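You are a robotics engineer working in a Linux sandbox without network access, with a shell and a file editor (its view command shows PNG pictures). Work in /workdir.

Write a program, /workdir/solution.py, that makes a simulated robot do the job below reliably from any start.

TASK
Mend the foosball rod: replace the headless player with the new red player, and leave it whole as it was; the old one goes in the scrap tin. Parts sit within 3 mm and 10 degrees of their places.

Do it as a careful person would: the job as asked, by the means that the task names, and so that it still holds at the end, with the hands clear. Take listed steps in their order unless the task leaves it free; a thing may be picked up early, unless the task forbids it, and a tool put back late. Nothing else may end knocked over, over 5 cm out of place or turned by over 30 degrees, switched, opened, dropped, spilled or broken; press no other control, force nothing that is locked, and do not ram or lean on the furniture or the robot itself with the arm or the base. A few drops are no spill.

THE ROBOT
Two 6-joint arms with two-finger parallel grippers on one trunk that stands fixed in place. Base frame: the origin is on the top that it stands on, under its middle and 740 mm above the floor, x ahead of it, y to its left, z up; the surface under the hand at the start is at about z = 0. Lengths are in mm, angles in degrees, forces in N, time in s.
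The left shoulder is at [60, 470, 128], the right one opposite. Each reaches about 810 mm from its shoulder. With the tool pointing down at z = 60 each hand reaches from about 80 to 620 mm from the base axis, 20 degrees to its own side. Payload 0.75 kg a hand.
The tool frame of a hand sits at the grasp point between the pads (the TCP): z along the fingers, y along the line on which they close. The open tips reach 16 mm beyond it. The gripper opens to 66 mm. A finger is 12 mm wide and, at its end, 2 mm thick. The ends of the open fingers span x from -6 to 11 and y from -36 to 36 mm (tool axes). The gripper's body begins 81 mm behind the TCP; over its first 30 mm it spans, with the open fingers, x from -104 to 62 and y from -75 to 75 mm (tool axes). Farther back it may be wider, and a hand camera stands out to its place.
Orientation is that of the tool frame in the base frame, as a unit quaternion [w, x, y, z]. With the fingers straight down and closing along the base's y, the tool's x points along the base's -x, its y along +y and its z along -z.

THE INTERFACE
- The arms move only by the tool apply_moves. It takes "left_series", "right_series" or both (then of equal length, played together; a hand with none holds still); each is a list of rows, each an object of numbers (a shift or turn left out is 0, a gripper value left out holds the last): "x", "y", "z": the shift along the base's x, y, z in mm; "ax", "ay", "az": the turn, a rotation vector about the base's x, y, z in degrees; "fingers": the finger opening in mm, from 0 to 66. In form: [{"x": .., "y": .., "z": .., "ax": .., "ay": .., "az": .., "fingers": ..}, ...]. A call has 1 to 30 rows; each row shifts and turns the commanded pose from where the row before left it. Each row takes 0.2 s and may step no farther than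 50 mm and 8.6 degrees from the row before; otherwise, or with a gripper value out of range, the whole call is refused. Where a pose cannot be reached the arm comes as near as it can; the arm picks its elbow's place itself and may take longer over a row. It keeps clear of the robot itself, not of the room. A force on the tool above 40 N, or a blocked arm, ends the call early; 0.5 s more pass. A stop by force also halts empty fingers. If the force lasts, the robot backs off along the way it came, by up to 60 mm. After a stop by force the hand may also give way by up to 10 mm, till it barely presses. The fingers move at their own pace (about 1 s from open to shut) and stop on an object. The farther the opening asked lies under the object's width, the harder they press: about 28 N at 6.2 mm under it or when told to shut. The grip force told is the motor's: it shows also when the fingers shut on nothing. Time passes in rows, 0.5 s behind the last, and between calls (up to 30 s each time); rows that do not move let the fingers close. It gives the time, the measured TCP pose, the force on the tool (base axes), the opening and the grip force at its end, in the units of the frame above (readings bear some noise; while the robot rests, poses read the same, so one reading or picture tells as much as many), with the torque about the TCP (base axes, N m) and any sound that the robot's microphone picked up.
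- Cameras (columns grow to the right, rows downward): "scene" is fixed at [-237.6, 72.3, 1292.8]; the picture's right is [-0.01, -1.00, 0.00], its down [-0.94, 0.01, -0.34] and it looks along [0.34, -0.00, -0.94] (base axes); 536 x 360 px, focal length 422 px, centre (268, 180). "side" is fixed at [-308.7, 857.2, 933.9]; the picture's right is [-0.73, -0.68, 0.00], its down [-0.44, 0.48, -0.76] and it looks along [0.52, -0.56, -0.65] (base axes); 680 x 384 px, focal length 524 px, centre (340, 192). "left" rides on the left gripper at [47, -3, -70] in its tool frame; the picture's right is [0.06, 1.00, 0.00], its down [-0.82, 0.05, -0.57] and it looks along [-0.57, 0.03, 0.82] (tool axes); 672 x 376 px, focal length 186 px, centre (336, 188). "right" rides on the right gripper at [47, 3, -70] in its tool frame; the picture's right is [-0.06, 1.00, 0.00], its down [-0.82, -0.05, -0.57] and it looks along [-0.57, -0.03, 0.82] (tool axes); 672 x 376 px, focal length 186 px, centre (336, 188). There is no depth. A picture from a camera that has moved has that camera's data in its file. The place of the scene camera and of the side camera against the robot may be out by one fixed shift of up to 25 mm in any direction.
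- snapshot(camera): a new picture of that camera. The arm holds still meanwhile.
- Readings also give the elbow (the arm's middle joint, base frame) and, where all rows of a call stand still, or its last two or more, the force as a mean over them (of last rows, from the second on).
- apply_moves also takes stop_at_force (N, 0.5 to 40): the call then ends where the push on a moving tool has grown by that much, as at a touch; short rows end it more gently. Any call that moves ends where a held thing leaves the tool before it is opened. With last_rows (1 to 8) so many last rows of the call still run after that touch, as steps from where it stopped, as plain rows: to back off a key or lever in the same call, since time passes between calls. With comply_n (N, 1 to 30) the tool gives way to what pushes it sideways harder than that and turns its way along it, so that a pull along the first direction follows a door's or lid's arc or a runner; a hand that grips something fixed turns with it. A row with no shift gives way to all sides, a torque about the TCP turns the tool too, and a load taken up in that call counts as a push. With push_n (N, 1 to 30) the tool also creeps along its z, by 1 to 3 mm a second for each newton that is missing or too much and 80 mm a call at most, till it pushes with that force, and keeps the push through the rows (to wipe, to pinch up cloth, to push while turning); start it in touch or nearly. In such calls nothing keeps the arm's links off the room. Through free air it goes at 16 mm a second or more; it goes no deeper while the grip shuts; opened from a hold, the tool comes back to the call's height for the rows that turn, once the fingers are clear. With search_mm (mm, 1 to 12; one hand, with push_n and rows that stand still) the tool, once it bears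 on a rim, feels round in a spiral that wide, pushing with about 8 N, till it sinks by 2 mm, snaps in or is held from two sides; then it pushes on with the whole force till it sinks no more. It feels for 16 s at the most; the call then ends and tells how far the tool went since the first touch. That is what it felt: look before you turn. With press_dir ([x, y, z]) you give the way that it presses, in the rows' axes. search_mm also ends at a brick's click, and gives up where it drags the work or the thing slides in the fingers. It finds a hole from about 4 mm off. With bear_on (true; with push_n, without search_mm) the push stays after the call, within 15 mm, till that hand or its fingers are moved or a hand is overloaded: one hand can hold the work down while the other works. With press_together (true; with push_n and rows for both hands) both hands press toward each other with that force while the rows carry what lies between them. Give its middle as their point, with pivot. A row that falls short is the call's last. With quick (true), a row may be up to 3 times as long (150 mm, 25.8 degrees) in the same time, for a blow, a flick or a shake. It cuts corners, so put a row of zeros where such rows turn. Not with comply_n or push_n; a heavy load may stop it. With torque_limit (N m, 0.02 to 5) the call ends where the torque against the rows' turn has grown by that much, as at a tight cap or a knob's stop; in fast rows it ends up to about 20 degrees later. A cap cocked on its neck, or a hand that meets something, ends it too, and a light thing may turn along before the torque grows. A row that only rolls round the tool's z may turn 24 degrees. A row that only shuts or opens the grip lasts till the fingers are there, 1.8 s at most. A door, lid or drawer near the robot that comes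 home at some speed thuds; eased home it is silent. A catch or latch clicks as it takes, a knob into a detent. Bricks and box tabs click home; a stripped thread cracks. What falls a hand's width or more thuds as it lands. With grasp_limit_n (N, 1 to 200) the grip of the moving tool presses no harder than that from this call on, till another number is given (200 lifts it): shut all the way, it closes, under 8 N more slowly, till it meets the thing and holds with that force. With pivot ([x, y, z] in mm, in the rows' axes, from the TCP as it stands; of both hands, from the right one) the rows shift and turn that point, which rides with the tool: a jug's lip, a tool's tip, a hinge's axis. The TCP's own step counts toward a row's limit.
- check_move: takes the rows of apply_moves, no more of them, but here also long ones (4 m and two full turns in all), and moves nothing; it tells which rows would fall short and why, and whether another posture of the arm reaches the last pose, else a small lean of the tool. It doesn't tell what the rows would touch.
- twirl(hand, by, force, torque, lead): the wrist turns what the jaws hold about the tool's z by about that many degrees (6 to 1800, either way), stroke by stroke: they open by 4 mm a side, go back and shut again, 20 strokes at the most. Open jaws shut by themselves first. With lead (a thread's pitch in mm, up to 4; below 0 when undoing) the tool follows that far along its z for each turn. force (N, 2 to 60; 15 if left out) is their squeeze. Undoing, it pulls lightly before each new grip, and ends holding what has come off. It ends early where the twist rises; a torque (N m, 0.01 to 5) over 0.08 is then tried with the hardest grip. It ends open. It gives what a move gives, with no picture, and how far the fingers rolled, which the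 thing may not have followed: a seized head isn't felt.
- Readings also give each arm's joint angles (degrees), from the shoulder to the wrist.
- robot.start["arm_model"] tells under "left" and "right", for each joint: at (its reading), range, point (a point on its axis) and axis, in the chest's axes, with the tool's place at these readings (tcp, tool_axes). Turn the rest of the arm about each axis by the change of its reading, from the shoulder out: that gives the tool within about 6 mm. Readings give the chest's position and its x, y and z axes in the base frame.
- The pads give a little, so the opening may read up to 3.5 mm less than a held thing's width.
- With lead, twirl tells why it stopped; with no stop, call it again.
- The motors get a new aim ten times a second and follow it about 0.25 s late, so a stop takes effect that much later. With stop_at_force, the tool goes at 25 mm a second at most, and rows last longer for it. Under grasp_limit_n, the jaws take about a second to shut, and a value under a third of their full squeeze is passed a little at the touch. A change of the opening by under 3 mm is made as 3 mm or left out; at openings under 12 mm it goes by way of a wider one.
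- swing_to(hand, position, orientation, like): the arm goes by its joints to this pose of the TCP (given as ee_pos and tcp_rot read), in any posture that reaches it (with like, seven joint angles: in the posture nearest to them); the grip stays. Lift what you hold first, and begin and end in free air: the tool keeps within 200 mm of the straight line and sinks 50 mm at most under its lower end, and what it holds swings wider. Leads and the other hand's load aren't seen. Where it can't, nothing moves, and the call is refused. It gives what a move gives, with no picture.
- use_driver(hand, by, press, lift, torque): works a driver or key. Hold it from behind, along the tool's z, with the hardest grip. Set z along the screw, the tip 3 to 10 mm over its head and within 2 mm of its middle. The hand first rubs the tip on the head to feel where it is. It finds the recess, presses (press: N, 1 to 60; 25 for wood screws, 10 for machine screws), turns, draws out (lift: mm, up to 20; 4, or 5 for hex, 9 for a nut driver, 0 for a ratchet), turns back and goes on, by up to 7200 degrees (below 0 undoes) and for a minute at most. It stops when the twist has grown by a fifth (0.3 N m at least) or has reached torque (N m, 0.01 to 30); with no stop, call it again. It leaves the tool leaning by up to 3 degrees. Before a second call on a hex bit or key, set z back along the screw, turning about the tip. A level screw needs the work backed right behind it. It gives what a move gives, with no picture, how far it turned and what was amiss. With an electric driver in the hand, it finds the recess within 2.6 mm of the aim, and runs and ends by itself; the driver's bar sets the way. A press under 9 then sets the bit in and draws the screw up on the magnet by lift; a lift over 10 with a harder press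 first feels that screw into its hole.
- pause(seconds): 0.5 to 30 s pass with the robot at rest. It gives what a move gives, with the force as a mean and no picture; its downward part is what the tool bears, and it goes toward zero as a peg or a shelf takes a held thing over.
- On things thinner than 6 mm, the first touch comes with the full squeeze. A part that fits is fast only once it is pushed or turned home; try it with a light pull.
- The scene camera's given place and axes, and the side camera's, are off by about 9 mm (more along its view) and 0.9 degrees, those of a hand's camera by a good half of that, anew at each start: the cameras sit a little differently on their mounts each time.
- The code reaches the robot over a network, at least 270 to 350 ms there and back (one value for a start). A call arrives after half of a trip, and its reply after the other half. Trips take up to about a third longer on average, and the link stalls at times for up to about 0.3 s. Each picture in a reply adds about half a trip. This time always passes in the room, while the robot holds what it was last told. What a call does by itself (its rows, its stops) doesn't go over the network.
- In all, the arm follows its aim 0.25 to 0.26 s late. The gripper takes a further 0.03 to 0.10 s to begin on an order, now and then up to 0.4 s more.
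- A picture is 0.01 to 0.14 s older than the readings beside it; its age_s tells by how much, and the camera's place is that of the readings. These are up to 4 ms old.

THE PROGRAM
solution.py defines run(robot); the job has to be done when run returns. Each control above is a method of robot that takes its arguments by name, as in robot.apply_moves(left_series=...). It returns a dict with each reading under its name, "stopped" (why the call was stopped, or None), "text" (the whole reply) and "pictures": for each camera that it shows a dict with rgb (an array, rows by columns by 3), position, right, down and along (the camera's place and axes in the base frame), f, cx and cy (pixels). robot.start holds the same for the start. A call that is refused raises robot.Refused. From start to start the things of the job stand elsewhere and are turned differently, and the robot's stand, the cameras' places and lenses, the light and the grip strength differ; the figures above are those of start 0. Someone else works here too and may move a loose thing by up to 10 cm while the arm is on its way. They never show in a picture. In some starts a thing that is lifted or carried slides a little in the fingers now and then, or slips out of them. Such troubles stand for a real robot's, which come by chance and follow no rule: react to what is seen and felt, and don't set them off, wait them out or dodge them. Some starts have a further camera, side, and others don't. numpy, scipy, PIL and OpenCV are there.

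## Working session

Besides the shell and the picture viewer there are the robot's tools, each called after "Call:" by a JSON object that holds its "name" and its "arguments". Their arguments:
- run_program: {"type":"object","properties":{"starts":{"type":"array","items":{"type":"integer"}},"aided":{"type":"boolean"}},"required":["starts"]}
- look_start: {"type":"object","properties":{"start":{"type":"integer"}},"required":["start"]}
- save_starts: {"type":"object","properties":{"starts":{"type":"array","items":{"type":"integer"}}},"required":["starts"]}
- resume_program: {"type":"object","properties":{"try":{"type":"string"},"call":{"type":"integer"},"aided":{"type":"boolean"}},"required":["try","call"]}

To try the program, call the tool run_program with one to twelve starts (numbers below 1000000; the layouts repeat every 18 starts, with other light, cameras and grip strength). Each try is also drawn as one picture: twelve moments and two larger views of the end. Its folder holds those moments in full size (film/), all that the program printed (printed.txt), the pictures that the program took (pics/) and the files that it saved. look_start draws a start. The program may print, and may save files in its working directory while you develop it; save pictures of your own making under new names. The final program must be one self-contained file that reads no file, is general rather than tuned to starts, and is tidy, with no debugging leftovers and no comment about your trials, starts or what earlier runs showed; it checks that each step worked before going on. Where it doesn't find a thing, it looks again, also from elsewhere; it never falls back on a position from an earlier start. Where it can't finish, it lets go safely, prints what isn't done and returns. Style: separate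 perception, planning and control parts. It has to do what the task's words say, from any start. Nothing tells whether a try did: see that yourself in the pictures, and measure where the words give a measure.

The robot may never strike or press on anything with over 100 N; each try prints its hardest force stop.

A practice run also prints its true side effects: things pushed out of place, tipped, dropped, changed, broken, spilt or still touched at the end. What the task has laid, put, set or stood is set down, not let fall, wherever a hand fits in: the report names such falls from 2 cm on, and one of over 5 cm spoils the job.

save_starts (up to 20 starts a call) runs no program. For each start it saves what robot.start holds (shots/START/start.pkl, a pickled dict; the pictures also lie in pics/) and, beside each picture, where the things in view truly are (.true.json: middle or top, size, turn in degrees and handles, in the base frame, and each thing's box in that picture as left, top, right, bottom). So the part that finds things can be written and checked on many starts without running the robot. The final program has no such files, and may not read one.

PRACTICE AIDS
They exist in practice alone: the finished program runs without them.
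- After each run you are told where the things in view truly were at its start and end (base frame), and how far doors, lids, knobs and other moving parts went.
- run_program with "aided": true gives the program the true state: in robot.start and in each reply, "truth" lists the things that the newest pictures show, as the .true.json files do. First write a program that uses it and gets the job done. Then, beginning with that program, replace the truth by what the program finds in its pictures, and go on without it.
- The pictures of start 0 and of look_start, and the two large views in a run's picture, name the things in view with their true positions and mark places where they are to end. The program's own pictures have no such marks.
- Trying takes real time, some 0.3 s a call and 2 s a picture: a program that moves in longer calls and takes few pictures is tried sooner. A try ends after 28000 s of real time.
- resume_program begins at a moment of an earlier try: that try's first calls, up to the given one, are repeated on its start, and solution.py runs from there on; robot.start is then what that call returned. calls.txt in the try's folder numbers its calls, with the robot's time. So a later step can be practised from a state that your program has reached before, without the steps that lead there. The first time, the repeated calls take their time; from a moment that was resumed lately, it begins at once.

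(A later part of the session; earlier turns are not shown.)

```bash
cd /workdir; cut -c1-210 runs/010_start7/trace.txt | head -215
```

```text
[  1   12.8 c   10] travel< goal [242.7 256.  320. ] yaw 89.9 tilt 0.0 miss [-2.2  3.3  5.9] rot [-0.8  0.  -0.3] F [ 6.1 -5.1  6.7] gap 66.0
[  2   12.8 c   12] anchor< True [-0.  -0.  -0.2 -0.1  0.2  0. ] q 0.88 n 324
[  3   18.3 c   12] travel< goal [264.8 220.  300. ] yaw 46.9 tilt 0.0 miss [ 1.6 -3.   0.6] rot [ 0.3  0.4 -0.2] F [ -6.6   9.4 -10.7] gap 66.0
[  4   18.3 c   13] anchor< True [ 4.  -0.1  0.1  0.   0.  -0. ] q 0.89 n 386
[  5   24.2 c   13] travel< goal [214.4 197.1 320. ] yaw -178.1 tilt 0.0 miss [-4.4  0.5 -3.6] rot [ 0.5  0.3 -0.3] F [ 2.  -1.2 -4. ] gap 66.0
[  6   24.2 c   13] anchor< True [-0.4  0.2  0.9 -0.  -0.1 -0. ] q 0.93 n 435
[  7   27.7 c   13] travel< goal [222.4 218.6 295. ] yaw 136.9 tilt 0.0 miss [-1.5 -2.8 -1.6] rot [-0.7  0.3  0.1] F [  5. -10.   8.] gap 66.0
[  8   27.7 c   13] anchor< True [ 0.3 -0.  -0.1 -0.  -0.  -0.1] q 0.88 n 403
[  9   31.2 c   13] travel< goal [243.3 228.1 285. ] yaw 91.9 tilt 0.0 miss [0.9 1.6 2.6] rot [-0.6 -0.4  0.5] F [ 0.8 -2.5  6.5] gap 66.0
[ 10   31.2 c   14] anchor< True [ 0.2  0.1 -0.   0.   0.   0. ] q 0.90 n 369
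[ 10   31.2 c   15] see_tin< True [293.  -86.2  -0.1] yaw 89.9 tilt 0.0
[ 10   31.2 c   25] survey< stand [239.3 201.3   0. ] yaw -90.1 tilt 0.0 tin [293.  -86.2  -0.1] yaw 89.9 tilt 0.0 new [490.5 294.3  -1.3] yaw 1.2 tilt 0.0 mountq 0.87
[ 10   31.2 c   25] take> ==== end cap rod [239.3 201.3 227. ] yaw -90.1 tilt 0.0
[ 11   45.2 c   25] travel< goal [239.3 201.3 289. ] yaw 89.9 tilt 0.0 miss [-2.5  4.1  1.7] rot [0.1 0.2 0.5] F [ -4.7  10.4 -10.6] gap 43.0
[ 12   45.2 c   25] anchor< True [-0.  -0.3 -0.4  0.  -0.   0. ] q 0.92 n 363
[ 12   45.2 c   26] see_on_rod< True [239.3 201.3 227.2] yaw -90.1 tilt 0.0 q 0.91 sc 0.98 body 1.00 shown 1.00
[ 13   48.0 c   26] move< goal [239.3 201.3 249. ] miss [-0.8  0.3 -1. ] rot [0.  0.2 0.3] F [  6.8 -10.5   6.5] gap 43.0
[ 14   48.0 c   26] anchor< True [-0.   0.1 -0.1  0.   0.   0.1] q 0.90 n 453
[ 14   48.0 c   26] see_on_rod< True [239.3 201.2 227.1] yaw -90.1 tilt 0.0 q 0.98 sc 0.99 body 0.99 shown 1.00
[ 15   50.6 c   26] fingers< 0 -> 19.9 at [239.1 201.9 247.8] F [ 4.4 -8.3  2.5]
[ 16   50.6 c   26] see_held< True in_hand [-1.1  0.4 20.4] rot [-0.  -0.2  0. ] pose [239.4 201.4 227.2] yaw -90.0 tilt 0.0 q 0.84 sc 0.96 body 0.96 shown 1.00
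[ 17   53.2 c   26] TEXT heard: pop
[ 17   53.2 c   26] move< goal [239.  202.4 283. ] miss [-1.8  1.7  1.2] rot [0.1 0.3 0. ] F [-5.7  9.  -9.3] gap 19.9
[ 17   53.2 c   26] park> ==== end cap hand [239.4 201.4 227.2] yaw -90.0 tilt 0.0
[ 18   58.0 c   27] travel< goal [139.  122.3  75.4] yaw 89.9 tilt 0.2 miss [-1.8  0.9  1.8] rot [-0.1  0.1 -0.4] F [ 1.5 -1.4  4.1] gap 19.9
[ 19   58.0 c   27] anchor< False [0. 0. 0. 0. 0. 0.] None
[ 19   58.0 c   27] see_held< True in_hand [-1.8  0.4 21.1] rot [ 0.  -0.8 -0. ] pose [137.3 121.9  55.7] yaw -90.4 tilt 0.6 q 0.80 sc 0.86 body 0.86 shown 1.00
[ 19   58.0 c   27] sees_bare< True
[ 20   60.7 c   27] move< goal [139.  122.8  28.1] miss [ 0.5  0.4 -1. ] rot [-0.3  0.3  0. ] F [-0.8  0.3  3.6] gap 19.9
[ 21   62.1 c   27] move< goal [139.  122.8  23.1] miss [0.5 0.1 0.1] rot [-0.3  0.3 -0.3] F [ 0.2 -0.8  4.6] gap 19.9
[ 22   63.4 c   27] move< goal [139.  122.8  19.6] miss [ 0.4 -0.3  1.8] rot [-0.4  0.3 -0.3] F [-1.   4.1 10.9] gap 19.9
[ 23   65.6 c   27] fingers< 42.7 -> 43.0 at [139.8 122.6  21.5] F [ 2.2 -1.8  0.2]
[ 24   67.5 c   27] move< goal [139.8 122.6  71. ] miss [-1.8  2.  -0.6] rot [ 0.2 -0.1 -0.1] F [ 0.8  0.9 -8.2] gap 43.0
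[ 25   67.5 c   27] anchor< False [0. 0. 0. 0. 0. 0.] None
[ 25   67.5 c   27] see_on_table< True [139.7 121.4  -0.9] yaw -90.4 tilt 0.0 q 0.93 sc 0.97 body 1.00 shown 1.00
[ 25   67.5 c   27] take> ==== upper buffer rod [239.3 201.3 212. ] yaw -90.1 tilt 0.0
[ 26   72.9 c   28] travel< goal [239.3 201.3 280.5] yaw 89.9 tilt 0.0 miss [-1.6 -2.3 -2.2] rot [-0.4  1.1 -0.4] F [  7.5 -12.    9.3] gap 46.9
[ 27   72.9 c   28] anchor< True [-0.1 -0.1  0.2  0.   0.   0. ] q 0.89 n 359
[ 27   72.9 c   29] see_on_rod< True [239.5 201.4 210. ] yaw -90.1 tilt 0.0 q 1.00 sc 0.87 body 0.87 shown 0.76
[ 28   75.9 c   29] move< goal [239.3 201.3 232. ] miss [-0.1  0.   0.9] rot [-0.2  0.3 -0.3] F [  6.6 -11.3   7. ] gap 46.9
[ 29   75.9 c   29] anchor< True [-0.   0.2 -0.1 -0.   0.   0.1] q 0.90 n 410
[ 29   75.9 c   29] see_on_rod< True [239.4 201.2 210. ] yaw -90.1 tilt 0.0 q 0.98 sc 0.92 body 0.92 shown 0.74
[ 30   78.5 c   29] fingers< 0 -> 23.8 at [239.1 201.7 232.8] F [ 4.  -8.2  3.6]
[ 31   78.5 c   29] see_held< True in_hand [-1.   0.4 23.4] rot [ 0.  -0.1  0. ] pose [239.  201.1 209.7] yaw -90.3 tilt 0.2 q 1.00 sc 0.94 body 0.95 shown 0.74
[ 32   81.3 c   29] move< goal [238.7 202.1 285.9] miss [-0.3  2.4  0.7] rot [0.5 0.  0.1] F [-6.1  8.7 -9.8] gap 23.8
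[ 32   81.3 c   29] park> ==== upper buffer hand [239.  201.1 209.7] yaw -90.3 tilt 0.2
[ 33   86.4 c   30] travel< goal [358.9 262.2  78.4] yaw 89.9 tilt 0.1 miss [-1.5 -0.6  0.9] rot [-0.3  0.7  0. ] F [ 2.2 -2.1  6. ] gap 23.8
[ 34   86.4 c   30] anchor< False [0. 0. 0. 0. 0. 0.] None
[ 34   86.4 c   30] see_held< True in_hand [-2.   0.4 24.6] rot [-0.  -0.3  0. ] pose [357.4 260.1  54.6] yaw -90.1 tilt 0.8 q 0.99 sc 0.91 body 0.91 shown 1.00
[ 34   86.4 c   30] sees_bare< True
[ 35   89.1 c   31] move< goal [358.9 263.1  31.6] miss [-0.4  0.4  0.2] rot [-0.1  0.6 -0.4] F [ 2.8 -1.8  5.4] gap 23.8
[ 36   90.5 c   31] move< goal [358.9 263.1  26.6] miss [0.1 0.8 1. ] rot [-0.1  0.3 -0.4] F [ 2.  -1.2  5.1] gap 23.8
[ 37   92.0 c   31] move< goal [358.9 263.1  23.1] miss [0.5 1.  1. ] rot [-0.1  0.3 -0.5] F [ 3.2 -1.1  5.9] gap 23.8
[ 38   93.2 c   31] move< goal [358.9 263.1  20.6] miss [0.7 0.6 0.9] rot [-0.1  0.3 -0.5] F [ 1.8 -2.2  8.2] gap 23.8
[ 39   94.5 c   31] move< goal [358.9 263.1  18.1] miss [0.7 0.6 3.3] rot [ 0.   0.3 -0.5] F [ 5.  -4.1 15.6] gap 23.8
[ 40   96.9 c   31] fingers< 46.7 -> 46.8 at [359.9 264.   21.5] F [ 0.6 -0.2  0.9]
[ 41   98.7 c   31] move< goal [359.9 264.   71. ] miss [-0.6  0.9 -0.2] rot [0.4 0.5 0.3] F [-1.5  1.5 -8.3] gap 46.8
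[ 42   98.7 c   31] anchor< False [0. 0. 0. 0. 0. 0.] None
[ 42   98.7 c   31] see_on_table< True [360.  263.8  -1. ] yaw -90.5 tilt 0.0 q 1.00 sc 0.91 body 0.91 shown 1.00
[ 42   98.7 c   31] take> ==== top player rod [239.3 201.3 184. ] yaw -90.1 tilt 0.0
[ 43  104.1 c   31] travel< goal [239.3 201.3 280.5] yaw 89.9 tilt 0.0 miss [-1.7  0.5  1.3] rot [-0.2  0.5 -0.1] F [1.9 0.4 6.9] gap 40.8
[ 44  104.1 c   32] anchor< True [ 0. -0. -0.  0.  0. -0.] q 0.90 n 336
[ 44  104.1 c   32] see_on_rod< True [239.2 201.4 183.7] yaw -90.1 tilt 0.0 q 0.86 sc 0.92 body 0.92 shown 0.88
[ 45  107.6 c   32] move< goal [239.3 201.3 213. ] miss [0.3 0.3 0.3] rot [-0.  -0.3 -0.2] F [ 0.9 -0.9  6.2] gap 40.8
[ 46  107.6 c   32] anchor< True [ 0.2 -0.1 -0.1  0.   0.   0. ] q 0.88 n 414
[ 46  107.6 c   32] see_on_rod< True [239.2 201.6 183.8] yaw -90.1 tilt 0.1 q 0.82 sc 0.91 body 0.92 shown 0.86
[ 47  110.3 c   32] fingers< 0 -> 18.3 at [239.7 201.5 211.9] F [-1.5  3.6 -0.2]
[ 48  110.3 c   32] see_held< True in_hand [-0.4  0.4 28.2] rot [-0.   0.3 -0.6] pose [239.7 201.6 183.6] yaw -90.8 tilt 0.7 q 0.77 sc 0.90 body 0.90 shown 0.83
[ 49  113.6 c   32] move< goal [239.3 201.9 290.8] miss [-1.8  2.8  0.5] rot [0.1 0.2 0.2] F [-7.7 10.  -9.9] gap 18.3
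[ 49  113.6 c   32] park> ==== top player hand [239.7 201.6 183.6] yaw -90.8 tilt 0.7
[ 50  118.2 c   33] travel< goal [359.  161.8  83.2] yaw 90.5 tilt 0.3 miss [-1.6  0.8 -1.1] rot [ 0.2  0.4 -0.1] F [ 3.2 -1.3  6.6] gap 18.3
[ 51  118.2 c   34] anchor< True [-1.4  1.6 -1.6 -0.4  0.1  0.4] q 0.67 n 460
[ 51  118.2 c   34] see_held< True in_hand [-0.9  0.3 28.2] rot [ 0.  -0.4 -0.6] pose [355.7 163.5  52.5] yaw -89.7 tilt 0.9 q 0.88 sc 0.91 body 0.91 shown 0.98
[ 51  118.2 c   34] sees_bare< True
[ 52  121.0 c   34] move< goal [359.  162.   35.2] miss [ 0.1  1.4 -0.3] rot [-0.2  0.1 -0.1] F [ 1.6 -0.1  4. ] gap 18.3
[ 53  122.5 c   34] move< goal [359.  162.   30.2] miss [0.4 0.6 0.1] rot [-0.1  0.1 -0.1] F [ 1.8 -1.2  5.5] gap 18.3
[ 54  123.7 c   34] move< goal [359.  162.   26.7] miss [0.6 0.8 0.1] rot [-0.2  0.1 -0.3] F [ 1.8 -2.   7.1] gap 18.3
[ 55  124.9 c   34] move< goal [359.  162.   24.2] miss [0.6 0.7 2.2] rot [-0.2 -0.  -0.3] F [ 3.9 -2.5 14.1] gap 18.3
[ 56  127.4 c   34] fingers< 40.6 -> 40.4 at [359.6 162.7  26.5] F [ 2.6 -2.4  0.4]
[ 57  129.2 c   34] move< goal [359.6 162.7  71. ] miss [-1.8  2.1 -3.6] rot [0.5 0.4 0.3] F [-0.9 -0.1 -8.7] gap 40.4
[ 58  129.2 c   34] anchor< True [-0.1  0.2  0.1 -0.1 -0.   0.2] q 0.61 n 370
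[ 58  129.2 c   34] see_on_table< True [359.7 162.4  -1.1] yaw -90.1 tilt 0.0 q 0.92 sc 0.89 body 0.91 shown 1.00
[ 58  129.2 c   34] take> ==== upper spacer rod [239.3 201.3 158. ] yaw -90.1 tilt 0.0
[ 59  134.3 c   35] travel< goal [239.3 201.3 280.5] yaw 89.9 tilt 0.0 miss [-1.6 -0.7  1. ] rot [-0.4  0.4  0.1] F [  6.4 -11.4   9.2] gap 40.4
[ 60  134.3 c   35] anchor< True [-0. -0. -0. -0. -0. -0.] q 0.91 n 333
[ 60  134.3 c   35] see_on_rod< True [239.4 201.6 157.6] yaw -90.1 tilt 0.0 q 0.82 sc 0.88 body 0.90 shown 0.66
[ 61  138.1 c   35] move< goal [239.3 201.3 182. ] miss [-0.1  0.6  1.3] rot [ 0.1  0.  -0.3] F [ 2.4 -2.3  6.4] gap 40.4
[ 62  138.1 c   35] anchor< True [ 0.2 -0.   0.1  0.   0.  -0. ] q 0.85 n 469
[ 62  138.1 c   35] see_on_rod< True [239.  201.1 155.8] yaw -90.1 tilt 0.1 q 0.68 sc 0.89 body 0.89 shown 0.70
[ 63  140.7 c   35] fingers< 0 -> 16.8 at [239.4 201.6 181.6] F [0.1 2.9 2.8]
[ 64  140.7 c   35] see_held< True in_hand [-1.4  0.4 27.3] rot [-0.  -0.2  0. ] pose [239.5 201.1 154.1] yaw -90.3 tilt 0.3 q 0.77 sc 0.73 body 0.73 shown 0.68
[ 65  144.5 c   35] move< goal [239.1 202.3 289.9] miss [-1.7  2.7  1.4] rot [0.1 0.2 0.2] F [ -5.5   9.4 -10.6] gap 16.8
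[ 65  144.5 c   35] park> ==== upper spacer hand [239.5 201.1 154.1] yaw -90.3 tilt 0.3
[ 66  149.0 c   37] travel< goal [218.9  82.6  82.3] yaw 89.9 tilt 0.2 miss [0.  0.1 1.1] rot [-0.2 -0.2 -0.2] F [ 1.8 -3.8  4.1] gap 16.8
[ 67  149.0 c   37] anchor< False [0. 0. 0. 0. 0. 0.] None
[ 67  149.0 c   37] see_held< True in_hand [-2.5  0.3 26.7] rot [0.  0.3 0. ] pose [219.   80.9  56.8] yaw -90.2 tilt 0.5 q 0.89 sc 0.80 body 0.80 shown 1.00
[ 67  149.0 c   37] sees_bare< True
[ 68  151.7 c   37] move< goal [219.   83.9  33.7] miss [-1.5 -1.4  1.2] rot [-0.4  0.2  0.6] F [ 0.3 -3.5  6. ] gap 16.8
[ 69  153.2 c   37] move< goal [219.   83.9  28.7] miss [0.3 0.1 0.3] rot [-0.3 -0.1  0.4] F [ 0.5 -4.1  5.5] gap 16.8
[ 70  154.4 c   37] move< goal [219.   83.9  25.2] miss [ 1.3 -0.9  0.6] rot [-0.3 -0.3  0.3] F [ 1.3 -1.5  4.9] gap 16.8
[ 71  155.6 c   37] move< goal [219.   83.9  22.7] miss [0.7 0.5 1.4] rot [-0.  -0.2  0.1] F [ 3.8 -6.4 10.2] gap 16.8
[ 72  156.9 c   37] move< goal [219.   83.9  20.2] miss [0.6 0.4 3.8] rot [-0.1 -0.2  0.1] F [ 1.2  0.  13.7] gap 16.8
[ 73  159.2 c   37] fingers< 40.2 -> 39.8 at [219.6  84.3  24. ] F [ 0.7 -0.7 -0.1]
[ 74  161.0 c   37] move< goal [219.6  84.3  71. ] miss [-0.5  0.  -0. ] rot [ 0.1 -0.  -0. ] F [-1.1  1.7 -8. ] gap 39.8
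[ 75  161.0 c   37] anchor< False [0. 0. 0. 0. 0. 0.] None
[ 75  161.0 c   37] see_on_table< True [220.6  83.3  -0.7] yaw -89.9 tilt 0.0 q 0.85 sc 0.88 body 0.88 shown 1.00
[ 75  161.0 c   37] take> ==== headless player rod [239.3 201.3 130. ] yaw -90.1 tilt 0.0
[ 76  165.9 c   37] travel< goal [239.3 210.4 277.6] yaw 89.9 tilt 35.0 miss [-1.6  2.6  3.3] rot [-0.   0.1 -0.1] F [ 7.7 -9.3  5.6] gap 39.8
[ 77  165.9 c   37] anchor< False [0. 0. 0. 0. 0. 0.] None
[ 77  165.9 c   38] see_on_rod< True [239.3 201.7 129.1] yaw -89.9 tilt 0.0 q 0.93 sc 0.95 body 0.95 shown 0.18
[ 78  169.9 c   38] move< goal [239.3 210.4 154.1] miss [-2.5  1.6  0.7] rot [ 0.   0.5 -0.3] F [0.6 0.1 6.7] gap 39.8
[ 79  169.9 c   38] anchor< True [ 0.1 -0.9  0.3  0.3 -0.  -0.1] q 0.84 n 385
[ 79  169.9 c   38] see_on_rod< True [239.2 201.8 129.8] yaw -90.0 tilt 0.6 q 0.90 sc 0.86 body 0.88 shown 0.98
[ 80  172.0 c   38] move< goal [239.3 210.4 154.1] miss [-0.1  1.   0.2] rot [-0.1  0.1 -0. ] F [ 0.4 -1.3  6.3] gap 39.8
[ 81  173.8 c   38] fingers< 0 -> 18.1 at [239.5 211.8 153.5] F [-1.6 -0.1  3.5]
[ 82  173.8 c   38] see_held< True in_hand [ 4.7  0.3 25.5] rot [ 0.2 34.1 -0. ] pose [239.3 201.9 129.9] yaw -90.1 tilt 0.7 q 0.79 sc 0.81 body 0.81 shown 0.98
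[ 83  178.2 c   38] move< goal [239.1 212.6 286.5] miss [ 1.5  0.9 -1.5] rot [0.1 0.1 0. ] F [-7.6  4.4 -9.8] gap 18.1
[ 83  178.2 c   38] scrap> ==== headless player hand [239.3 201.9 129.9] yaw -90.1 tilt 0.7
[ 84  184.4 c   40] travel< goal [304.4 -75.4  72.6] yaw 112.7 tilt 34.1 miss [-1.5  0.6 -2.6] rot [ 0.1 -0.1 -0.3] F [-6.4 15.7  1.3] gap 18.1
[ 85  184.4 c   40] anchor< False [0. 0. 0. 0. 0. 0.] None
[ 85  184.4 c   40] see_held< True in_hand [ 4.7  0.4 25.3] rot [ 0.2 34.8  0.1] pose [306.9 -83.5  46.3] yaw -67.5 tilt 0.7 q 0.85 sc 0.87 body 0.88 shown 1.00
[ 86  186.9 c   40] move< goal [304.4 -75.4  34.6] miss [-2.8  0.4 -1.9] rot [-0.2  0.3 -0.1] F [ 1.2 -3.8  5.2] gap 18.1
[ 87  188.4 c   40] move< goal [304.4 -75.4  29.6] miss [-1.9 -0.3 -0.5] rot [-0.   0.3  0.2] F [-7.1 14.9  1.1] gap 18.1
[ 88  189.6 c   40] move< goal [304.4 -75.4  26.1] miss [-0.9 -1.3  1.4] rot [-0.5  0.   0. ] F [ 0.5 -4.3  6.5] gap 18.1
[ 89  191.1 c   40] move< goal [304.4 -75.4  23.6] miss [-0.6 -1.8  3.7] rot [-0.8  0.1  0. ] F [ 2.6 -8.1  8.2] gap 18.1
[ 90  193.5 c   40] fingers< 30.6 -> 30.1 at [303.2 -77.4  27.2] F [-3.6  3.9 -0.3]
[ 91  195.4 c   40] move< goal [303.2 -77.4  68.1] miss [ 0.   0.6 -3.2] rot [ 0.2  0.  -0.1] F [-0.1  2.2 -7.6] gap 30.1
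[ 91  195.4 c   40] take> ==== new player table [490.5 294.3  -1.3] yaw 1.2 tilt 0.0
[ 92  200.3 c   41] travel< goal [490.5 294.3  68. ] yaw -178.8 tilt 0.0 miss [0.2 1.6 1.2] rot [ 0.5 -0.9  0.2] F [ 1.1 -0.9  3.8] gap 40.0
[ 93  200.3 c   41] anchor< False [0. 0. 0. 0. 0. 0.] None
[ 93  200.3 c   41] see_on_table< True [486.9 295.2  -1.7] yaw 1.4 tilt 0.0 q 0.90 sc 0.91 body 0.91 shown 1.00
[ 94  202.8 c   41] move< goal [486.9 295.2  47.3] miss [ 1.7  1.1 -0.3] rot [ 0.1 -0.9 -0.1] F [ 3.9 -2.5  5.3] gap 40.0
[ 95  202.8 c   41] anchor< False [0. 0. 0. 0. 0. 0.] None
[ 95  202.8 c   41] see_on_table< True [486.5 295.2  -1.6] yaw 1.5 tilt 0.0 q 0.91 sc 0.91 body 0.91 shown 0.98
[ 96  205.3 c   41] move< goal [486.5 295.2  27.4] miss [1.1 0.6 0.4] rot [-0.1 -0.6  0.1] F [ 3.2 -2.4  4.8] gap 40.0
[ 97  205.3 c   41] anchor< False [0. 0. 0. 0. 0. 0.] None
[ 97  205.3 c   41] see_on_table< True [486.6 295.3  -1.6] yaw 1.4 tilt 0.0 q 0.89 sc 0.92 body 0.92 shown 0.94
[ 98  207.8 c   41] fingers< 0 -> 18.4 at [486.9 296.6  26.3] F [-3.8  1.3  5.3]
[ 99  207.8 c   41] see_held< True in_hand [ 0.7  0.3 28.5] rot [0.  0.5 0.4] pose [486.5 297.1  -2.2] yaw 1.9 tilt 0.1 q 0.87 sc 0.91 body 0.91 shown 0.94
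[100  210.5 c   41] move< goal [487.  296.8  83.5] miss [-1.9  0.5 -1.1] rot [-0.1  0.2  0.2] F [-1.6  0.8 -8.8] gap 18.4
[100  210.5 c   41] fit> ==== new player hand [486.5 297.1  -2.2] yaw 1.9 tilt 0.1
[101  215.1 c   42] travel< goal [239.1 200.8 293. ] yaw 89.5 tilt 0.5 miss [-0.3 -0.6  0.3] rot [0.  0.5 0.2] F [ 7.1 -9.8  7.2] gap 18.4
[102  215.1 c   42] anchor< True [ 0.  0. -0.  0. -0.  0.] q 0.97 n 142
[102  215.1 c   42] see_held< True in_hand [ 0.8  0.3 27.9] rot [0.  0.9 0.5] pose [238.3 201.5 265.2] yaw -89.8 tilt 0.7 q 0.81 sc 0.88 body 0.89 shown 0.94
[103  217.6 c   42] move< goal [239.  200.9 282.4] miss [-0.4  0.1  1. ] rot [-0.1 -0.  -0. ] F [  5.8 -11.    9. ] gap 18.4
[104  219.0 c   42] move< goal [239.  200.9 276.4] miss [-0.5  0.1  0.5] rot [-0.2  0.1 -0. ] F [  7.6 -11.9   8.3] gap 18.4
[105  220.5 c   42] move< goal [239.  200.9 271.4] miss [ 0.5 -0.   0.2] rot [-0.1 -0.   0. ] F [  6.3 -11.2   8.2] gap 18.4
[106  221.9 c   42] move< goal [239.  200.9 266.4] miss [-0.4  0.3  1.4] rot [-0.2  0.1  0.2] F [ 8.  -9.7  8.1] gap 18.3
[107  223.3 c   42] move< goal [239.  200.9 263.4] miss [-0.5 -0.3  2. ] rot [-0.2  0.1 -0.1] F [ 2.2 -0.7  4.9] gap 18.3
[108  224.8 c   42] move< goal [239.  200.9 260.4] miss [-0.2 -0.3  1.4] rot [ 0.   0.2 -0.1] F [ 0.9 -3.   6.7] gap 18.3
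[109  224.8 c   42] see_held< True in_hand [ 1.1  0.4 27.7] rot [-0.   1.3  0.5] pose [238.9 201.8 234.1] yaw -90.2 tilt 0.5 q 0.77 sc 0.87 body 0.88 shown 0.94
[110  228.3 c   42] move< goal [239.  200.8 168.5] miss [-0.2 -0.3  0.5] rot [-0.1 -0.3  0.1] F [ 1.8 -1.1  6.6] gap 18.3
[111  229.7 c   42] move< goal [239.  200.8 163.5] miss [-0.3 -0.3  1.1] rot [-0.2 -0.2 -0.1] F [ 0.3 -2.   7.2] gap 18.3
[112  231.2 c   42] move< goal [239.  200.8 160. ] miss [-0.3 -0.2  2.9] rot [-0.2 -0.2  0.1] F [ 1.9 -2.9 14.9] gap 18.3
[113  233.7 c   42] fingers< 40.6 -> 40.4 at [238.6 200.7 162.8] F [-0.4 -1.9  2.5]
[114  236.3 c   42] move< goal [238.6 200.7 278.5] miss [-1.2  2.   1.8] rot [-0.1  0.1 -0.1] F [-7.1  9.6 -9.7] gap 40.4
[115  236.3 c   43] anchor< True [-0.  0. -0.  0.  0. -0.] q 0.73 n 326
[115  236.3 c   43] see_on_rod< True [239.1 201.1 129.8] yaw -90.1 tilt 0.0 q 0.88 sc 0.91 body 0.91 shown 0.79
[115  236.3 c   43] take> ==== upper spacer table [220.6  83.3  -0.7] yaw -89.9 tilt 0.0
[116  241.2 c   43] travel< goal [220.6  83.3  68. ] yaw 89.9 tilt 0.0 miss [-1.  -0.5  1.4] rot [-0.  -0.  -0.2] F [ 0.4 -3.8  6.4] gap 40.4
[117  241.2 c   43] anchor< False [0. 0. 0. 0. 0. 0.] None
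[117  241.2 c   43] see_on_table< True [220.5  82.8  -1.2] yaw -89.9 tilt 0.0 q 0.88 sc 0.88 body 0.88 shown 1.00
[118  243.7 c   43] move< goal [220.5  82.8  45.9] miss [-0.7 -0.   1. ] rot [-0.  -0.  -0.1] F [ 0.9 -3.3  6.1] gap 40.4
[119  243.7 c   44] anchor< False [0. 0. 0. 0. 0. 0.] None
[119  243.7 c   44] see_on_table< True [220.   82.6  -1.7] yaw -89.9 tilt 0.0 q 0.86 sc 0.89 body 0.89 shown 1.00
[120  246.4 c   44] move< goal [220.   82.6  22.3] miss [-0.3 -0.1  0.8] rot [-0.1  0.  -0.7] F [ 0.7 -3.7  4.7] gap 40.4
[121  246.4 c   44] anchor< False [0. 0. 0. 0. 0. 0.] None
[121  246.4 c   44] see_on_table< True [219.6  82.3  -2.2] yaw -89.9 tilt 0.0 q 0.81 sc 0.94 body 0.95 shown 1.00
[122  248.8 c   44] fingers< 0 -> 16.8 at [219.3  82.7  22.7] F [-0.3 -0.7  5.3]
[123  248.8 c   44] see_held< True in_hand [-1.1  0.3 25.4] rot [-0.   0.1 -0. ] pose [219.3  82.1  -2.8] yaw -90.7 tilt 0.1 q 0.87 sc 0.85 body 0.85 shown 1.00
[124  251.5 c   44] move< goal [219.   83.2  80.5] miss [1.5 0.6 0.9] rot [ 0.2 -0.1  0.3] F [-0.9  2.1 -8. ] gap 16.8
[124  251.5 c   44] fit> ==== upper spacer hand [219.3  82.1  -2.8] yaw -90.7 tilt 0.1
[125  255.1 c   44] travel< goal [239.  202.4 289.9] yaw 89.9 tilt 0.1 miss [-1.4 -0.1  1.3] rot [-0.1 -0.  -0.1] F [  6.3 -11.4   8.8] gap 16.8
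[126  255.1 c   45] anchor< True [-0. -0. -0. -0.  0.  0.] q 0.92 n 303
[126  255.1 c   45] see_held< True in_hand [-1.2  0.4 25.5] rot [-0.   0.1 -0. ] pose [237.7 201.9 265.5] yaw -90.1 tilt 0.0 q 0.86 sc 0.81 body 0.85 shown 0.99
[127  257.5 c   45] move< goal [239.  202.5 280. ] miss [-1.   0.1  1.2] rot [-0.1  0.  -0.1] F [  6.6 -11.6   8.3] gap 16.8
[128  258.9 c   45] move< goal [239.  202.5 274. ] miss [-0.8  0.7  2.2] rot [ 0.   0.2 -0. ] F [ 4.9 -9.5  8.4] gap 16.8
[129  260.4 c   45] move< goal [239.  202.5 269. ] miss [-0.5  0.   1.1] rot [ 0.1  0.1 -0. ] F [  6.4 -10.7   8.9] gap 16.8
[130  262.0 c   45] move< goal [239.  202.5 264. ] miss [-0.6  0.5  1.1] rot [ 0.   0.2 -0. ] F [  8.1 -10.    7.2] gap 16.8
[131  263.5 c   45] move< goal [239.  202.5 261. ] miss [-0.2  0.2  1.5] rot [-0.1  0.1  0. ] F [  5.9 -10.3   7.6] gap 16.8
[132  264.9 c   45] move< goal [239.  202.5 258. ] miss [ 0.  -0.6  2.1] rot [-0.3  0.  -0.1] F [  7.4 -11.5   9.2] gap 16.8
[133  264.9 c   45] see_held< True in_hand [-1.2  0.4 25.7] rot [-0.  0. -0.] pose [239.1 201.  234.2] yaw -90.1 tilt 0.1 q 0.91 sc 0.86 body 0.86 shown 0.99
[134  268.0 c   45] move< goal [239.  202.5 190.7] miss [-0.3 -1.   1.9] rot [-0.4  0.3 -0. ] F [ 0.2 -4.   6.8] gap 16.8
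[135  269.4 c   45] move< goal [239.  202.5 185.7] miss [-0.1 -0.7  1.1] rot [-0.2 -0.  -0.5] F [ 2.6 -1.3  5.7] gap 16.8
[136  270.8 c   45] move< goal [239.  202.5 182.2] miss [ 0.3 -0.4  1. ] rot [-0.3 -0.1 -0.5] F [ 1.3 -3.9  6.8] gap 16.8
[137  272.1 c   45] move< goal [239.  202.5 179.7] miss [ 0.4 -0.7  1.4] rot [-0.3 -0.1 -0.5] F [ 0.7 -4.1  6.7] gap 16.8
[138  273.6 c   45] move< goal [239.  202.5 177.2] miss [ 0.6 -1.3  3.3] rot [-0.5 -0.1 -0.5] F [ 1.8 -6.  16.9] gap 16.8
[139  276.2 c   45] fingers< 40.2 -> 39.8 at [239.4 201.2 180.5] F [ 1.7 -3.2  1.9]
[140  278.7 c   45] move< goal [239.4 201.2 278.5] miss [-0.1  2.   2.1] rot [ 0.3 -0.2  0.3] F [-5.8  9.4 -8.8] gap 39.8
[141  278.7 c   45] anchor< True [-0.  0. -0.  0. -0.  0.] q 0.90 n 319
[141  278.7 c   45] see_on_rod< True [239.5 201.2 157.9] yaw -90.1 tilt 0.0 q 0.93 sc 0.87 body 0.87 shown 0.66
[141  278.7 c   45] take> ==== top player table [359.7 162.4  -1.1] yaw -90.1 tilt 0.0
[142  283.9 c   46] travel< goal [359.7 162.4  68. ] yaw 89.9 tilt 0.0 miss [-0.5  0.1  1.1] rot [0.3 0.4 0.1] F [ 3.5 -2.2  5.1] gap 39.8
[143  283.9 c   46] anchor< True [-0.3  0.2  0.1 -0.1 -0.1  0. ] q 0.65 n 385
[143  283.9 c   46] see_on_table< True [359.7 162.1  -1.2] yaw -90.1 tilt 0.0 q 0.91 sc 0.90 body 0.92 shown 1.00
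[144  286.5 c   46] move< goal [359.7 162.1  47.8] miss [-0.1 -0.3  0.5] rot [0.  0.4 0.2] F [ 2.8 -2.5  5.9] gap 39.8
[145  286.5 c   46] anchor< False [0. 0. 0. 0. 0. 0.] q 0.52 n 285
[145  286.5 c   47] see_on_table< True [359.2 162.4  -1.2] yaw -90.1 tilt 0.0 q 0.90 sc 0.89 body 0.91 shown 1.00
[146  289.0 c   47] move< goal [359.2 162.4  27.8] miss [-0.1 -0.6  0.5] rot [-0.   0.3  0. ] F [ 2.9 -2.2  5.6] gap 39.8
[147  289.0 c   47] anchor< False [0. 0. 0. 0. 0. 0.] q 0.54 n 225
[147  289.0 c   47] see_on_table< True [359.  163.   -1.2] yaw -90.1 tilt 0.0 q 0.86 sc 0.90 body 0.93 shown 0.94
[148  291.5 c   47] fingers< 0 -> 18.3 at [358.7 162.2  26.8] F [ 4.  -4.3  7.5]
[149  291.5 c   47] see_held< True in_hand [-0.1  0.3 28.2] rot [ 0.  -0.3 -0.6] pose [358.7 162.9  -1.6] yaw -90.7 tilt 0.2 q 0.82 sc 0.86 body 0.91 shown 0.96
[150  294.2 c   47] move< goal [358.5 162.9  83.2] miss [-0.8  1.  -0.2] rot [0.5 0.4 0.1] F [-1.   0.6 -7.8] gap 18.3
[150  294.2 c   47] fit> ==== top player hand [358.7 162.9  -1.6] yaw -90.7 tilt 0.2
[151  298.4 c   47] travel< goal [239.1 201.2 292.7] yaw 90.5 tilt 0.3 miss [-0.2 -0.2  0.2] rot [ 0.3  0.3 -0.2] F [  8.1 -10.6   8.2] gap 18.3
[152  298.4 c   48] anchor< True [ 0.  0. -0.  0. -0.  0.] q 0.99 n 138
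[152  298.4 c   48] see_held< True in_hand [ 0.1  0.3 27.8] rot [ 0.1  0.  -0.6] pose [238.3 201.3 264.8] yaw -90.4 tilt 0.8 q 0.77 sc 0.89 body 0.90 shown 0.96
[153  300.8 c   48] move< goal [239.1 201.2 282.3] miss [-0.4 -0.4 -0.1] rot [ 0.2 -0.1  0.1] F [  6.6 -11.8   8.4] gap 18.3
[154  302.2 c   48] move< goal [239.1 201.2 276.3] miss [-0.1 -0.9  0.7] rot [ 0.2 -0.1  0.1] F [  5.9 -12.2   8.7] gap 18.3
[155  303.7 c   48] move< goal [239.1 201.2 271.3] miss [-0.  -0.8 -0.1] rot [ 0.2 -0.1  0.1] F [  6.5 -11.7   7.6] gap 18.3
[156  305.1 c   48] move< goal [239.1 201.2 266.3] miss [ 0.  -0.7  0.9] rot [ 0.2 -0.1  0.1] F [  5.6 -11.5   7.7] gap 18.3
[157  306.6 c   48] move< goal [239.1 201.2 263.3] miss [-0.2 -0.3  0.4] rot [ 0.2 -0.1  0.1] F [  6.8 -12.1   7.7] gap 18.3
[158  308.0 c   48] move< goal [239.1 201.2 260.3] miss [-0.1 -0.2  1. ] rot [ 0.1 -0.1  0.1] F [  6.9 -12.6   7.4] gap 18.3
[159  308.0 c   48] see_held< True in_hand [ 0.1  0.3 27.7] rot [ 0.1  0.1 -0.6] pose [239.1 201.9 233.5] yaw -89.9 tilt 0.3 q 0.79 sc 0.88 body 0.89 shown 0.94
```

View /workdir/runs/010_start7/film.png

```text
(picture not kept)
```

```bash
cd /workdir; cut -c1-190 runs/010_start7/trace.txt | sed -n 216,262p; echo; grep -n "upper buffer\|fingers<\|TEXT" runs/010_start2/trace.txt | cut -c1-150 | head -60; grep -n "see_tin\|survey" runs/010_start2/trace.txt; ls runs/010_start7/pics | wc -l; ls runs/010_start7/pics | head -20
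```

```text
[160  310.7 c   48] move< goal [239.  201.2 218.7] miss [-0.3 -0.7  1. ] rot [ 0.3 -0.2 -0.3] F [ 1.7 -0.8  6.9] gap 18.3
[161  312.1 c   48] move< goal [239.  201.2 213.7] miss [-0.  -0.6  1.8] rot [ 0.1 -0.2 -0.2] F [ 6.5 -8.9  5.9] gap 18.3
[162  313.6 c   48] move< goal [239.  201.2 210.2] miss [-0.  -0.5  2.2] rot [ 0.  -0.3 -0.2] F [  7.6 -10.6   4.6] gap 18.3
[163  315.2 c   48] fingers< 40.6 -> 40.4 at [238.7 200.7 211.4] F [  6.1 -10.1   5.1]
[164  317.2 c   48] move< goal [238.7 200.7 278.5] miss [-0.4  1.   1.4] rot [ 0.2 -0.1  0.5] F [-5.7 10.  -8.7] gap 40.4
[165  317.2 c   48] anchor< True [-0.1 -0.2 -0.2  0.  -0.  -0. ] q 0.69 n 331
[165  317.2 c   49] see_on_rod< True [238.9 200.8 184.1] yaw -90.1 tilt 0.0 q 0.84 sc 0.91 body 0.91 shown 0.88
[165  317.2 c   49] take> ==== upper buffer table [360.  263.8  -1. ] yaw -90.5 tilt 0.0
[166  322.4 c   49] travel< goal [360.  263.8  68. ] yaw 89.9 tilt 0.0 miss [-1.8 -0.9  0.8] rot [-0.2  0.3 -0.4] F [ 1.5 -2.4  6.2] gap 46.4
[167  322.4 c   49] anchor< False [0. 0. 0. 0. 0. 0.] None
[167  322.4 c   49] see_on_table< True [358.9 265.1  -1.9] yaw -90.5 tilt 0.0 q 1.00 sc 0.92 body 0.92 shown 1.00
[168  325.0 c   49] move< goal [358.9 265.1  33.1] miss [-1.6  0.9  1.5] rot [-0.2  0.4 -0.4] F [ 1.7 -3.   6.5] gap 46.4
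[169  325.0 c   49] anchor< False [0. 0. 0. 0. 0. 0.] None
[169  325.0 c   50] see_on_table< True [358.7 264.7  -3.2] yaw -90.5 tilt 0.0 q 1.00 sc 0.95 body 0.95 shown 1.00
[170  327.3 c   50] move< goal [358.7 264.7  16.8] miss [-0.7  0.5  1. ] rot [-0.3  0.6  0. ] F [ 2.4 -0.5  6.4] gap 46.4
[171  327.3 c   50] anchor< False [0. 0. 0. 0. 0. 0.] None
[171  327.3 c   50] see_on_table< True [358.3 264.6  -3.5] yaw -90.5 tilt 0.0 q 0.99 sc 0.97 body 0.97 shown 1.00
[172  329.8 c   50] fingers< 0 -> 17.6 at [357.4 264.6  17.1] F [ 5.9 -4.6  9.9]
[172  329.8 c   50] take! Setback the fingers have missed it
[172  329.8 c   50] recover> ==== upper buffer table [358.3 264.6  -3.5] yaw -90.5 tilt 0.0
[174  333.7 c   50] fingers< 46.7 -> 46.5 at [357.6 264.8  17.2] F [-0.7  0.5  0.8]
[175  335.8 c   50] move< goal [357.6 264.8  71. ] miss [-0.8  0.   1.9] rot [ 0.1  0.3 -0.1] F [-1.3  1.  -8.3] gap 46.5
[175  335.8 c   50] take> ==== upper buffer table [358.3 264.6  -3.5] yaw -90.5 tilt 0.0
[176  338.1 c   50] travel< goal [358.3 264.6  68. ] yaw 59.9 tilt 0.0 miss [-0.8  0.5 -0.2] rot [ 0.4  0.3 -0.1] F [ 1.2 -0.6  3.7] gap 46.5
[177  338.1 c   50] anchor< True [ 2.4  0.7  1.4 -0.  -0.1  0.1] q 0.74 n 201
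[177  338.1 c   50] see_on_table< True [360.2 264.9  -3.3] yaw -90.5 tilt 0.0 q 1.00 sc 0.95 body 0.95 shown 1.00
[178  340.9 c   50] move< goal [360.2 264.9  31.8] miss [-0.7 -0.3  1.3] rot [ 0.3  0.3 -0.4] F [ 2.1 -1.1  5.3] gap 46.5
[179  340.9 c   50] anchor< True [ 0.9  0.4 -0.4 -0.1  0.   0. ] q 0.72 n 171
[179  340.9 c   50] see_on_table< True [360.4 265.3  -2.8] yaw -90.5 tilt 0.0 q 1.00 sc 0.98 body 0.98 shown 1.00
[180  343.2 c   50] move< goal [360.4 265.3  17.2] miss [-0.5 -0.1  1.5] rot [ 0.4  0.5 -0.6] F [ 3.  -1.8  5. ] gap 46.5
[181  343.2 c   51] anchor< True [ 0.   0.1 -0.  -0.1 -0.   0. ] q 0.70 n 164
[181  343.2 c   51] see_on_table< True [360.7 265.6  -2.8] yaw -90.5 tilt 0.0 q 1.00 sc 0.98 body 0.98 shown 1.00
[182  345.7 c   51] fingers< 0 -> 16.5 at [359.5 265.6  16.9] F [ 4.5 -2.8  7.6]
[182  345.7 c   51] take! Setback the fingers have missed it
[182  345.7 c   51] recover> ==== upper buffer table [360.7 265.6  -2.8] yaw -90.5 tilt 0.0
[184  349.2 c   51] fingers< 46.7 -> 46.5 at [359.6 265.8  16.9] F [0.6 1.4 0. ]
[185  351.3 c   51] move< goal [359.6 265.8  71. ] miss [0.1 0.7 0.8] rot [ 0.3  0.4 -0.2] F [-1.6  0.5 -9. ] gap 46.5
[185  351.3 c   51] take> ==== upper buffer table [360.7 265.6  -2.8] yaw -90.5 tilt 0.0
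[186  354.4 c   51] travel< goal [360.7 265.6  68. ] yaw 119.9 tilt 0.0 miss [ 1.1 -1.9  2. ] rot [-0.4 -0.5  0. ] F [-5.2  2.7  1.6] gap 46.5
[187  354.4 c   51] anchor< True [ 1.7  0.5  0.6  0.   0.4 -0.2] q 0.69 n 375
[187  354.4 c   51] see_on_table< True [360.1 265.7  -2.8] yaw -90.5 tilt 0.0 q 1.00 sc 0.94 body 0.94 shown 1.00
[188  357.2 c   51] move< goal [360.1 265.7  32.3] miss [-0.9 -0.6  1. ] rot [-0.6 -0.3  0.3] F [ 2.4 -0.5  6.2] gap 46.5
[189  357.2 c   51] anchor< True [ 0.  -0.5 -0.3 -0.  -0.  -0.2] q 0.62 n 278
[189  357.2 c   51] see_on_table< True [360.3 265.3  -3.1] yaw -90.5 tilt 0.0 q 1.00 sc 0.97 body 0.97 shown 1.00
[190  359.6 c   51] move< goal [360.3 265.3  16.9] miss [-1.6 -0.5  1.3] rot [-0.5  0.   0.4] F [ 2.3 -2.4  5.1] gap 46.5
[191  359.6 c   52] anchor< True [ 0.1 -0.6 -0.9 -0.2  0.1 -0.2] q 0.61 n 238
[191  359.6 c   52] see_on_table< True [360.3 264.6  -3.7] yaw -90.5 tilt 0.0 q 1.00 sc 0.97 body 0.97 shown 1.00

20:[ 15   49.3 c   24] fingers< 0 -> 20.0 at [230.2  95.  247. ] F [  6.2 -16.3   6.7]
22:[ 17   52.0 c   24] TEXT heard: pop
33:[ 24   65.5 c   26] fingers< 42.7 -> 43.0 at [110.  116.9  16.7] F [-0.6  0.4  5.2]
37:[ 26   67.6 c   26] take> ==== upper buffer rod [230.   96.6 212. ] yaw -90.2 tilt 0.0
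44:[ 31   79.0 c   28] fingers< 0 -> 23.8 at [230.9  97.3 231.9] F [ 4.9 -9.7  0.6]
47:[ 33   81.9 c   28] park> ==== upper buffer hand [230.7  96.3 210.1] yaw -90.4 tilt 0.1
57:[ 41   97.5 c   29] fingers< 46.7 -> 46.8 at [309.8 220.2  16.4] F [-0.6 -0.2  5.6]
68:[ 48  111.3 c   31] fingers< 0 -> 18.2 at [230.2  96.7 213.6] F [  5.2 -10.8   3.1]
79:[ 56  126.6 c   33] fingers< 40.6 -> 40.2 at [350.3 117.8  28.4] F [-8. 12.  1.]
90:[ 63  140.7 c   34] fingers< 0 -> 16.8 at [230.7  96.8 181.5] F [-1.9  2.6  4.5]
102:[ 73  163.5 c   37] fingers< 40.2 -> 39.8 at [169.2 216.   21.9] F [-0.5 -1.8  6.6]
113:[ 81  182.2 c   38] fingers< 0 -> 18.2 at [229.5 104.2 151.3] F [1.8 1.1 6.4]
124:[ 90  199.8 c   40] fingers< 30.6 -> 30.2 at [ 282.6 -182.4   24. ] F [ 0.3 -1.6  4.1]
136:[ 98  215.7 c   41] fingers< 0 -> 18.2 at [167.8 -18.1  29.7] F [-0.1  3.6  6.7]
153:[113  243.3 c   43] fingers< 40.6 -> 40.0 at [230.   94.6 163.4] F [-1.5  0.5 11.5]
168:[123  260.9 c   45] fingers< 0 -> 16.8 at [167.5 217.2  20.5] F [-3.2  5.8  1.8]
185:[138  285.6 c   46] fingers< 40.2 -> 39.8 at [230.5  99.8 179.5] F [ 0.4 -2.8  4.7]
199:[147  302.0 c   48] fingers< 0 -> 18.2 at [351.1 118.1  27.3] F [ 0.6 -3.1  7.2]
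217:[163  326.6 c   49] fingers< 40.6 -> 40.2 at [230.1  96.8 208.3] F [ 0.4 -1.6  5.1]
221:[165  328.7 c   50] take> ==== upper buffer table [310.6 219.   -1. ] yaw -89.9 tilt 0.0
231:[172  342.4 c   51] fingers< 0 -> 17.2 at [311.4 218.8  15.8] F [ 1.6 -1.9  8. ]
233:[172  342.4 c   51] recover> ==== upper buffer table [311.9 218.2  -3.6] yaw -89.9 tilt 0.0
234:[174  345.5 c   51] fingers< 46.7 -> 46.2 at [311.2 219.   15.5] F [ 2.3 -0.5  5.2]
236:[175  347.6 c   51] take> ==== upper buffer table [311.9 218.2  -3.6] yaw -89.9 tilt 0.0
244:[179  352.7 c   52] recover> ==== upper buffer table [386.6 249.   -0.8] yaw -89.9 tilt 0.0
245:[181  356.6 c   52] fingers< 46.7 -> 46.2 at [310.3 218.4  30.6] F [-0.6  1.3  5.5]
247:[182  358.5 c   52] take> ==== upper buffer table [386.6 249.   -0.8] yaw -89.9 tilt 0.0
257:[189  368.1 c   52] fingers< 0 -> 16.2 at [385.6 249.1  16.3] F [-7.1  4.7  2.3]
259:[189  368.1 c   52] recover> ==== upper buffer table [386.6 248.2  -3.5] yaw -89.9 tilt 0.0
260:[191  371.2 c   52] fingers< 46.7 -> 47.2 at [385.6 249.2  16.1] F [-2.8  2.3  2.5]
262:[192  373.3 c   52] take> ==== upper buffer table [386.6 248.2  -3.5] yaw -89.9 tilt 0.0
272:[199  385.1 c   53] fingers< 0 -> 16.2 at [386.5 250.1  16.5] F [-5.1  2.9  3.9]
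274:[199  385.1 c   53] recover> ==== upper buffer table [386.9 249.5  -3.2] yaw -89.9 tilt 0.0
275:[201  388.3 c   53] fingers< 46.7 -> 47.2 at [386.  250.6  15.6] F [-5.   3.2  3. ]
277:[202  390.4 c   53] take> ==== upper buffer table [386.9 249.5  -3.2] yaw -89.9 tilt 0.0
287:[209  402.7 c   54] fingers< 0 -> 16.5 at [384.8 249.5  16.2] F [-4.3  3.1  5. ]
289:[209  402.7 c   54] recover> ==== upper buffer table [385.6 249.   -3.5] yaw -89.9 tilt 0.0
290:[211  405.9 c   54] fingers< 46.7 -> 46.5 at [385.  249.8  16. ] F [-0.4  1.   3.5]
292:[212  407.9 c   54] take> ==== upper buffer table [385.6 249.   -3.5] yaw -89.9 tilt 0.0
302:[219  418.7 c   54] fingers< 0 -> 17.2 at [385.7 250.3  15.2] F [-1.   0.   5.7]
304:[219  418.7 c   54] recover> ==== upper buffer table [385.8 249.9  -3.6] yaw -89.9 tilt 0.0
305:[221  421.9 c   54] fingers< 46.7 -> 47.2 at [385.9 250.8  14.9] F [0.1 1.7 4.5]
307:[222  423.9 c   54] take> ==== upper buffer table [385.8 249.9  -3.6] yaw -89.9 tilt 0.0
317:[229  434.2 c   55] fingers< 0 -> 16.0 at [385.1 250.2  16.1] F [ 2.7 -0.9  5.9]
319:[229  434.2 c   55] recover> ==== upper buffer table [385.6 250.4  -3.4] yaw -89.9 tilt 0.0
320:[231  437.3 c   55] fingers< 46.7 -> 47.0 at [384.1 249.7  15.8] F [ 0.4 -1.3  3.4]
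322:[232  439.4 c   55] take> ==== upper buffer table [385.6 250.4  -3.4] yaw -89.9 tilt 0.0
332:[239  450.1 c   56] fingers< 0 -> 16.5 at [384.5 250.2  15.9] F [ 0.5 -0.3  7.3]
334:[239  450.1 c   56] recover> ==== upper buffer table [385.  250.4  -3.6] yaw -89.9 tilt 0.0
335:[241  453.3 c   56] fingers< 46.7 -> 46.2 at [384.2 250.7  14.6] F [ 4.9 -3.8  7.7]
337:[242  455.4 c   56] take> ==== upper buffer table [385.  250.4  -3.6] yaw -89.9 tilt 0.0
347:[249  467.2 c   57] fingers< 0 -> 16.2 at [384.2 252.1  15.5] F [ 1.6 -0.3  8.6]
349:[249  467.2 c   57] recover> ==== upper buffer table [385.2 250.9  -3. ] yaw -89.9 tilt 0.0
350:[251  470.3 c   57] fingers< 46.7 -> 46.2 at [384.8 251.6  15.2] F [ 0.6 -1.2  4.7]
11:[ 10   29.8 c   13] see_tin< True [ 282.7 -191.4   -0.2] yaw 89.7 tilt 0.0
12:[ 10   29.8 c   24] survey< stand [230.   96.6   0. ] yaw -90.2 tilt 0.0 tin [ 282.7 -191.4   -0.2] yaw 89.7 tilt 0.0 new [168.2 -18.3  -0.1] yaw 160.2 tilt 0.0 mountq 1.00
162
000_left.json
000_left.png
000_right.json
000_right.png
000_scene.json
000_scene.png
000_side.json
000_side.png
003_left.json
003_left.png
006_left.json
006_left.png
009_left.json
009_left.png
011_left.json
011_left.png
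014_left.json
014_left.png
017_left.json
017_left.png
```

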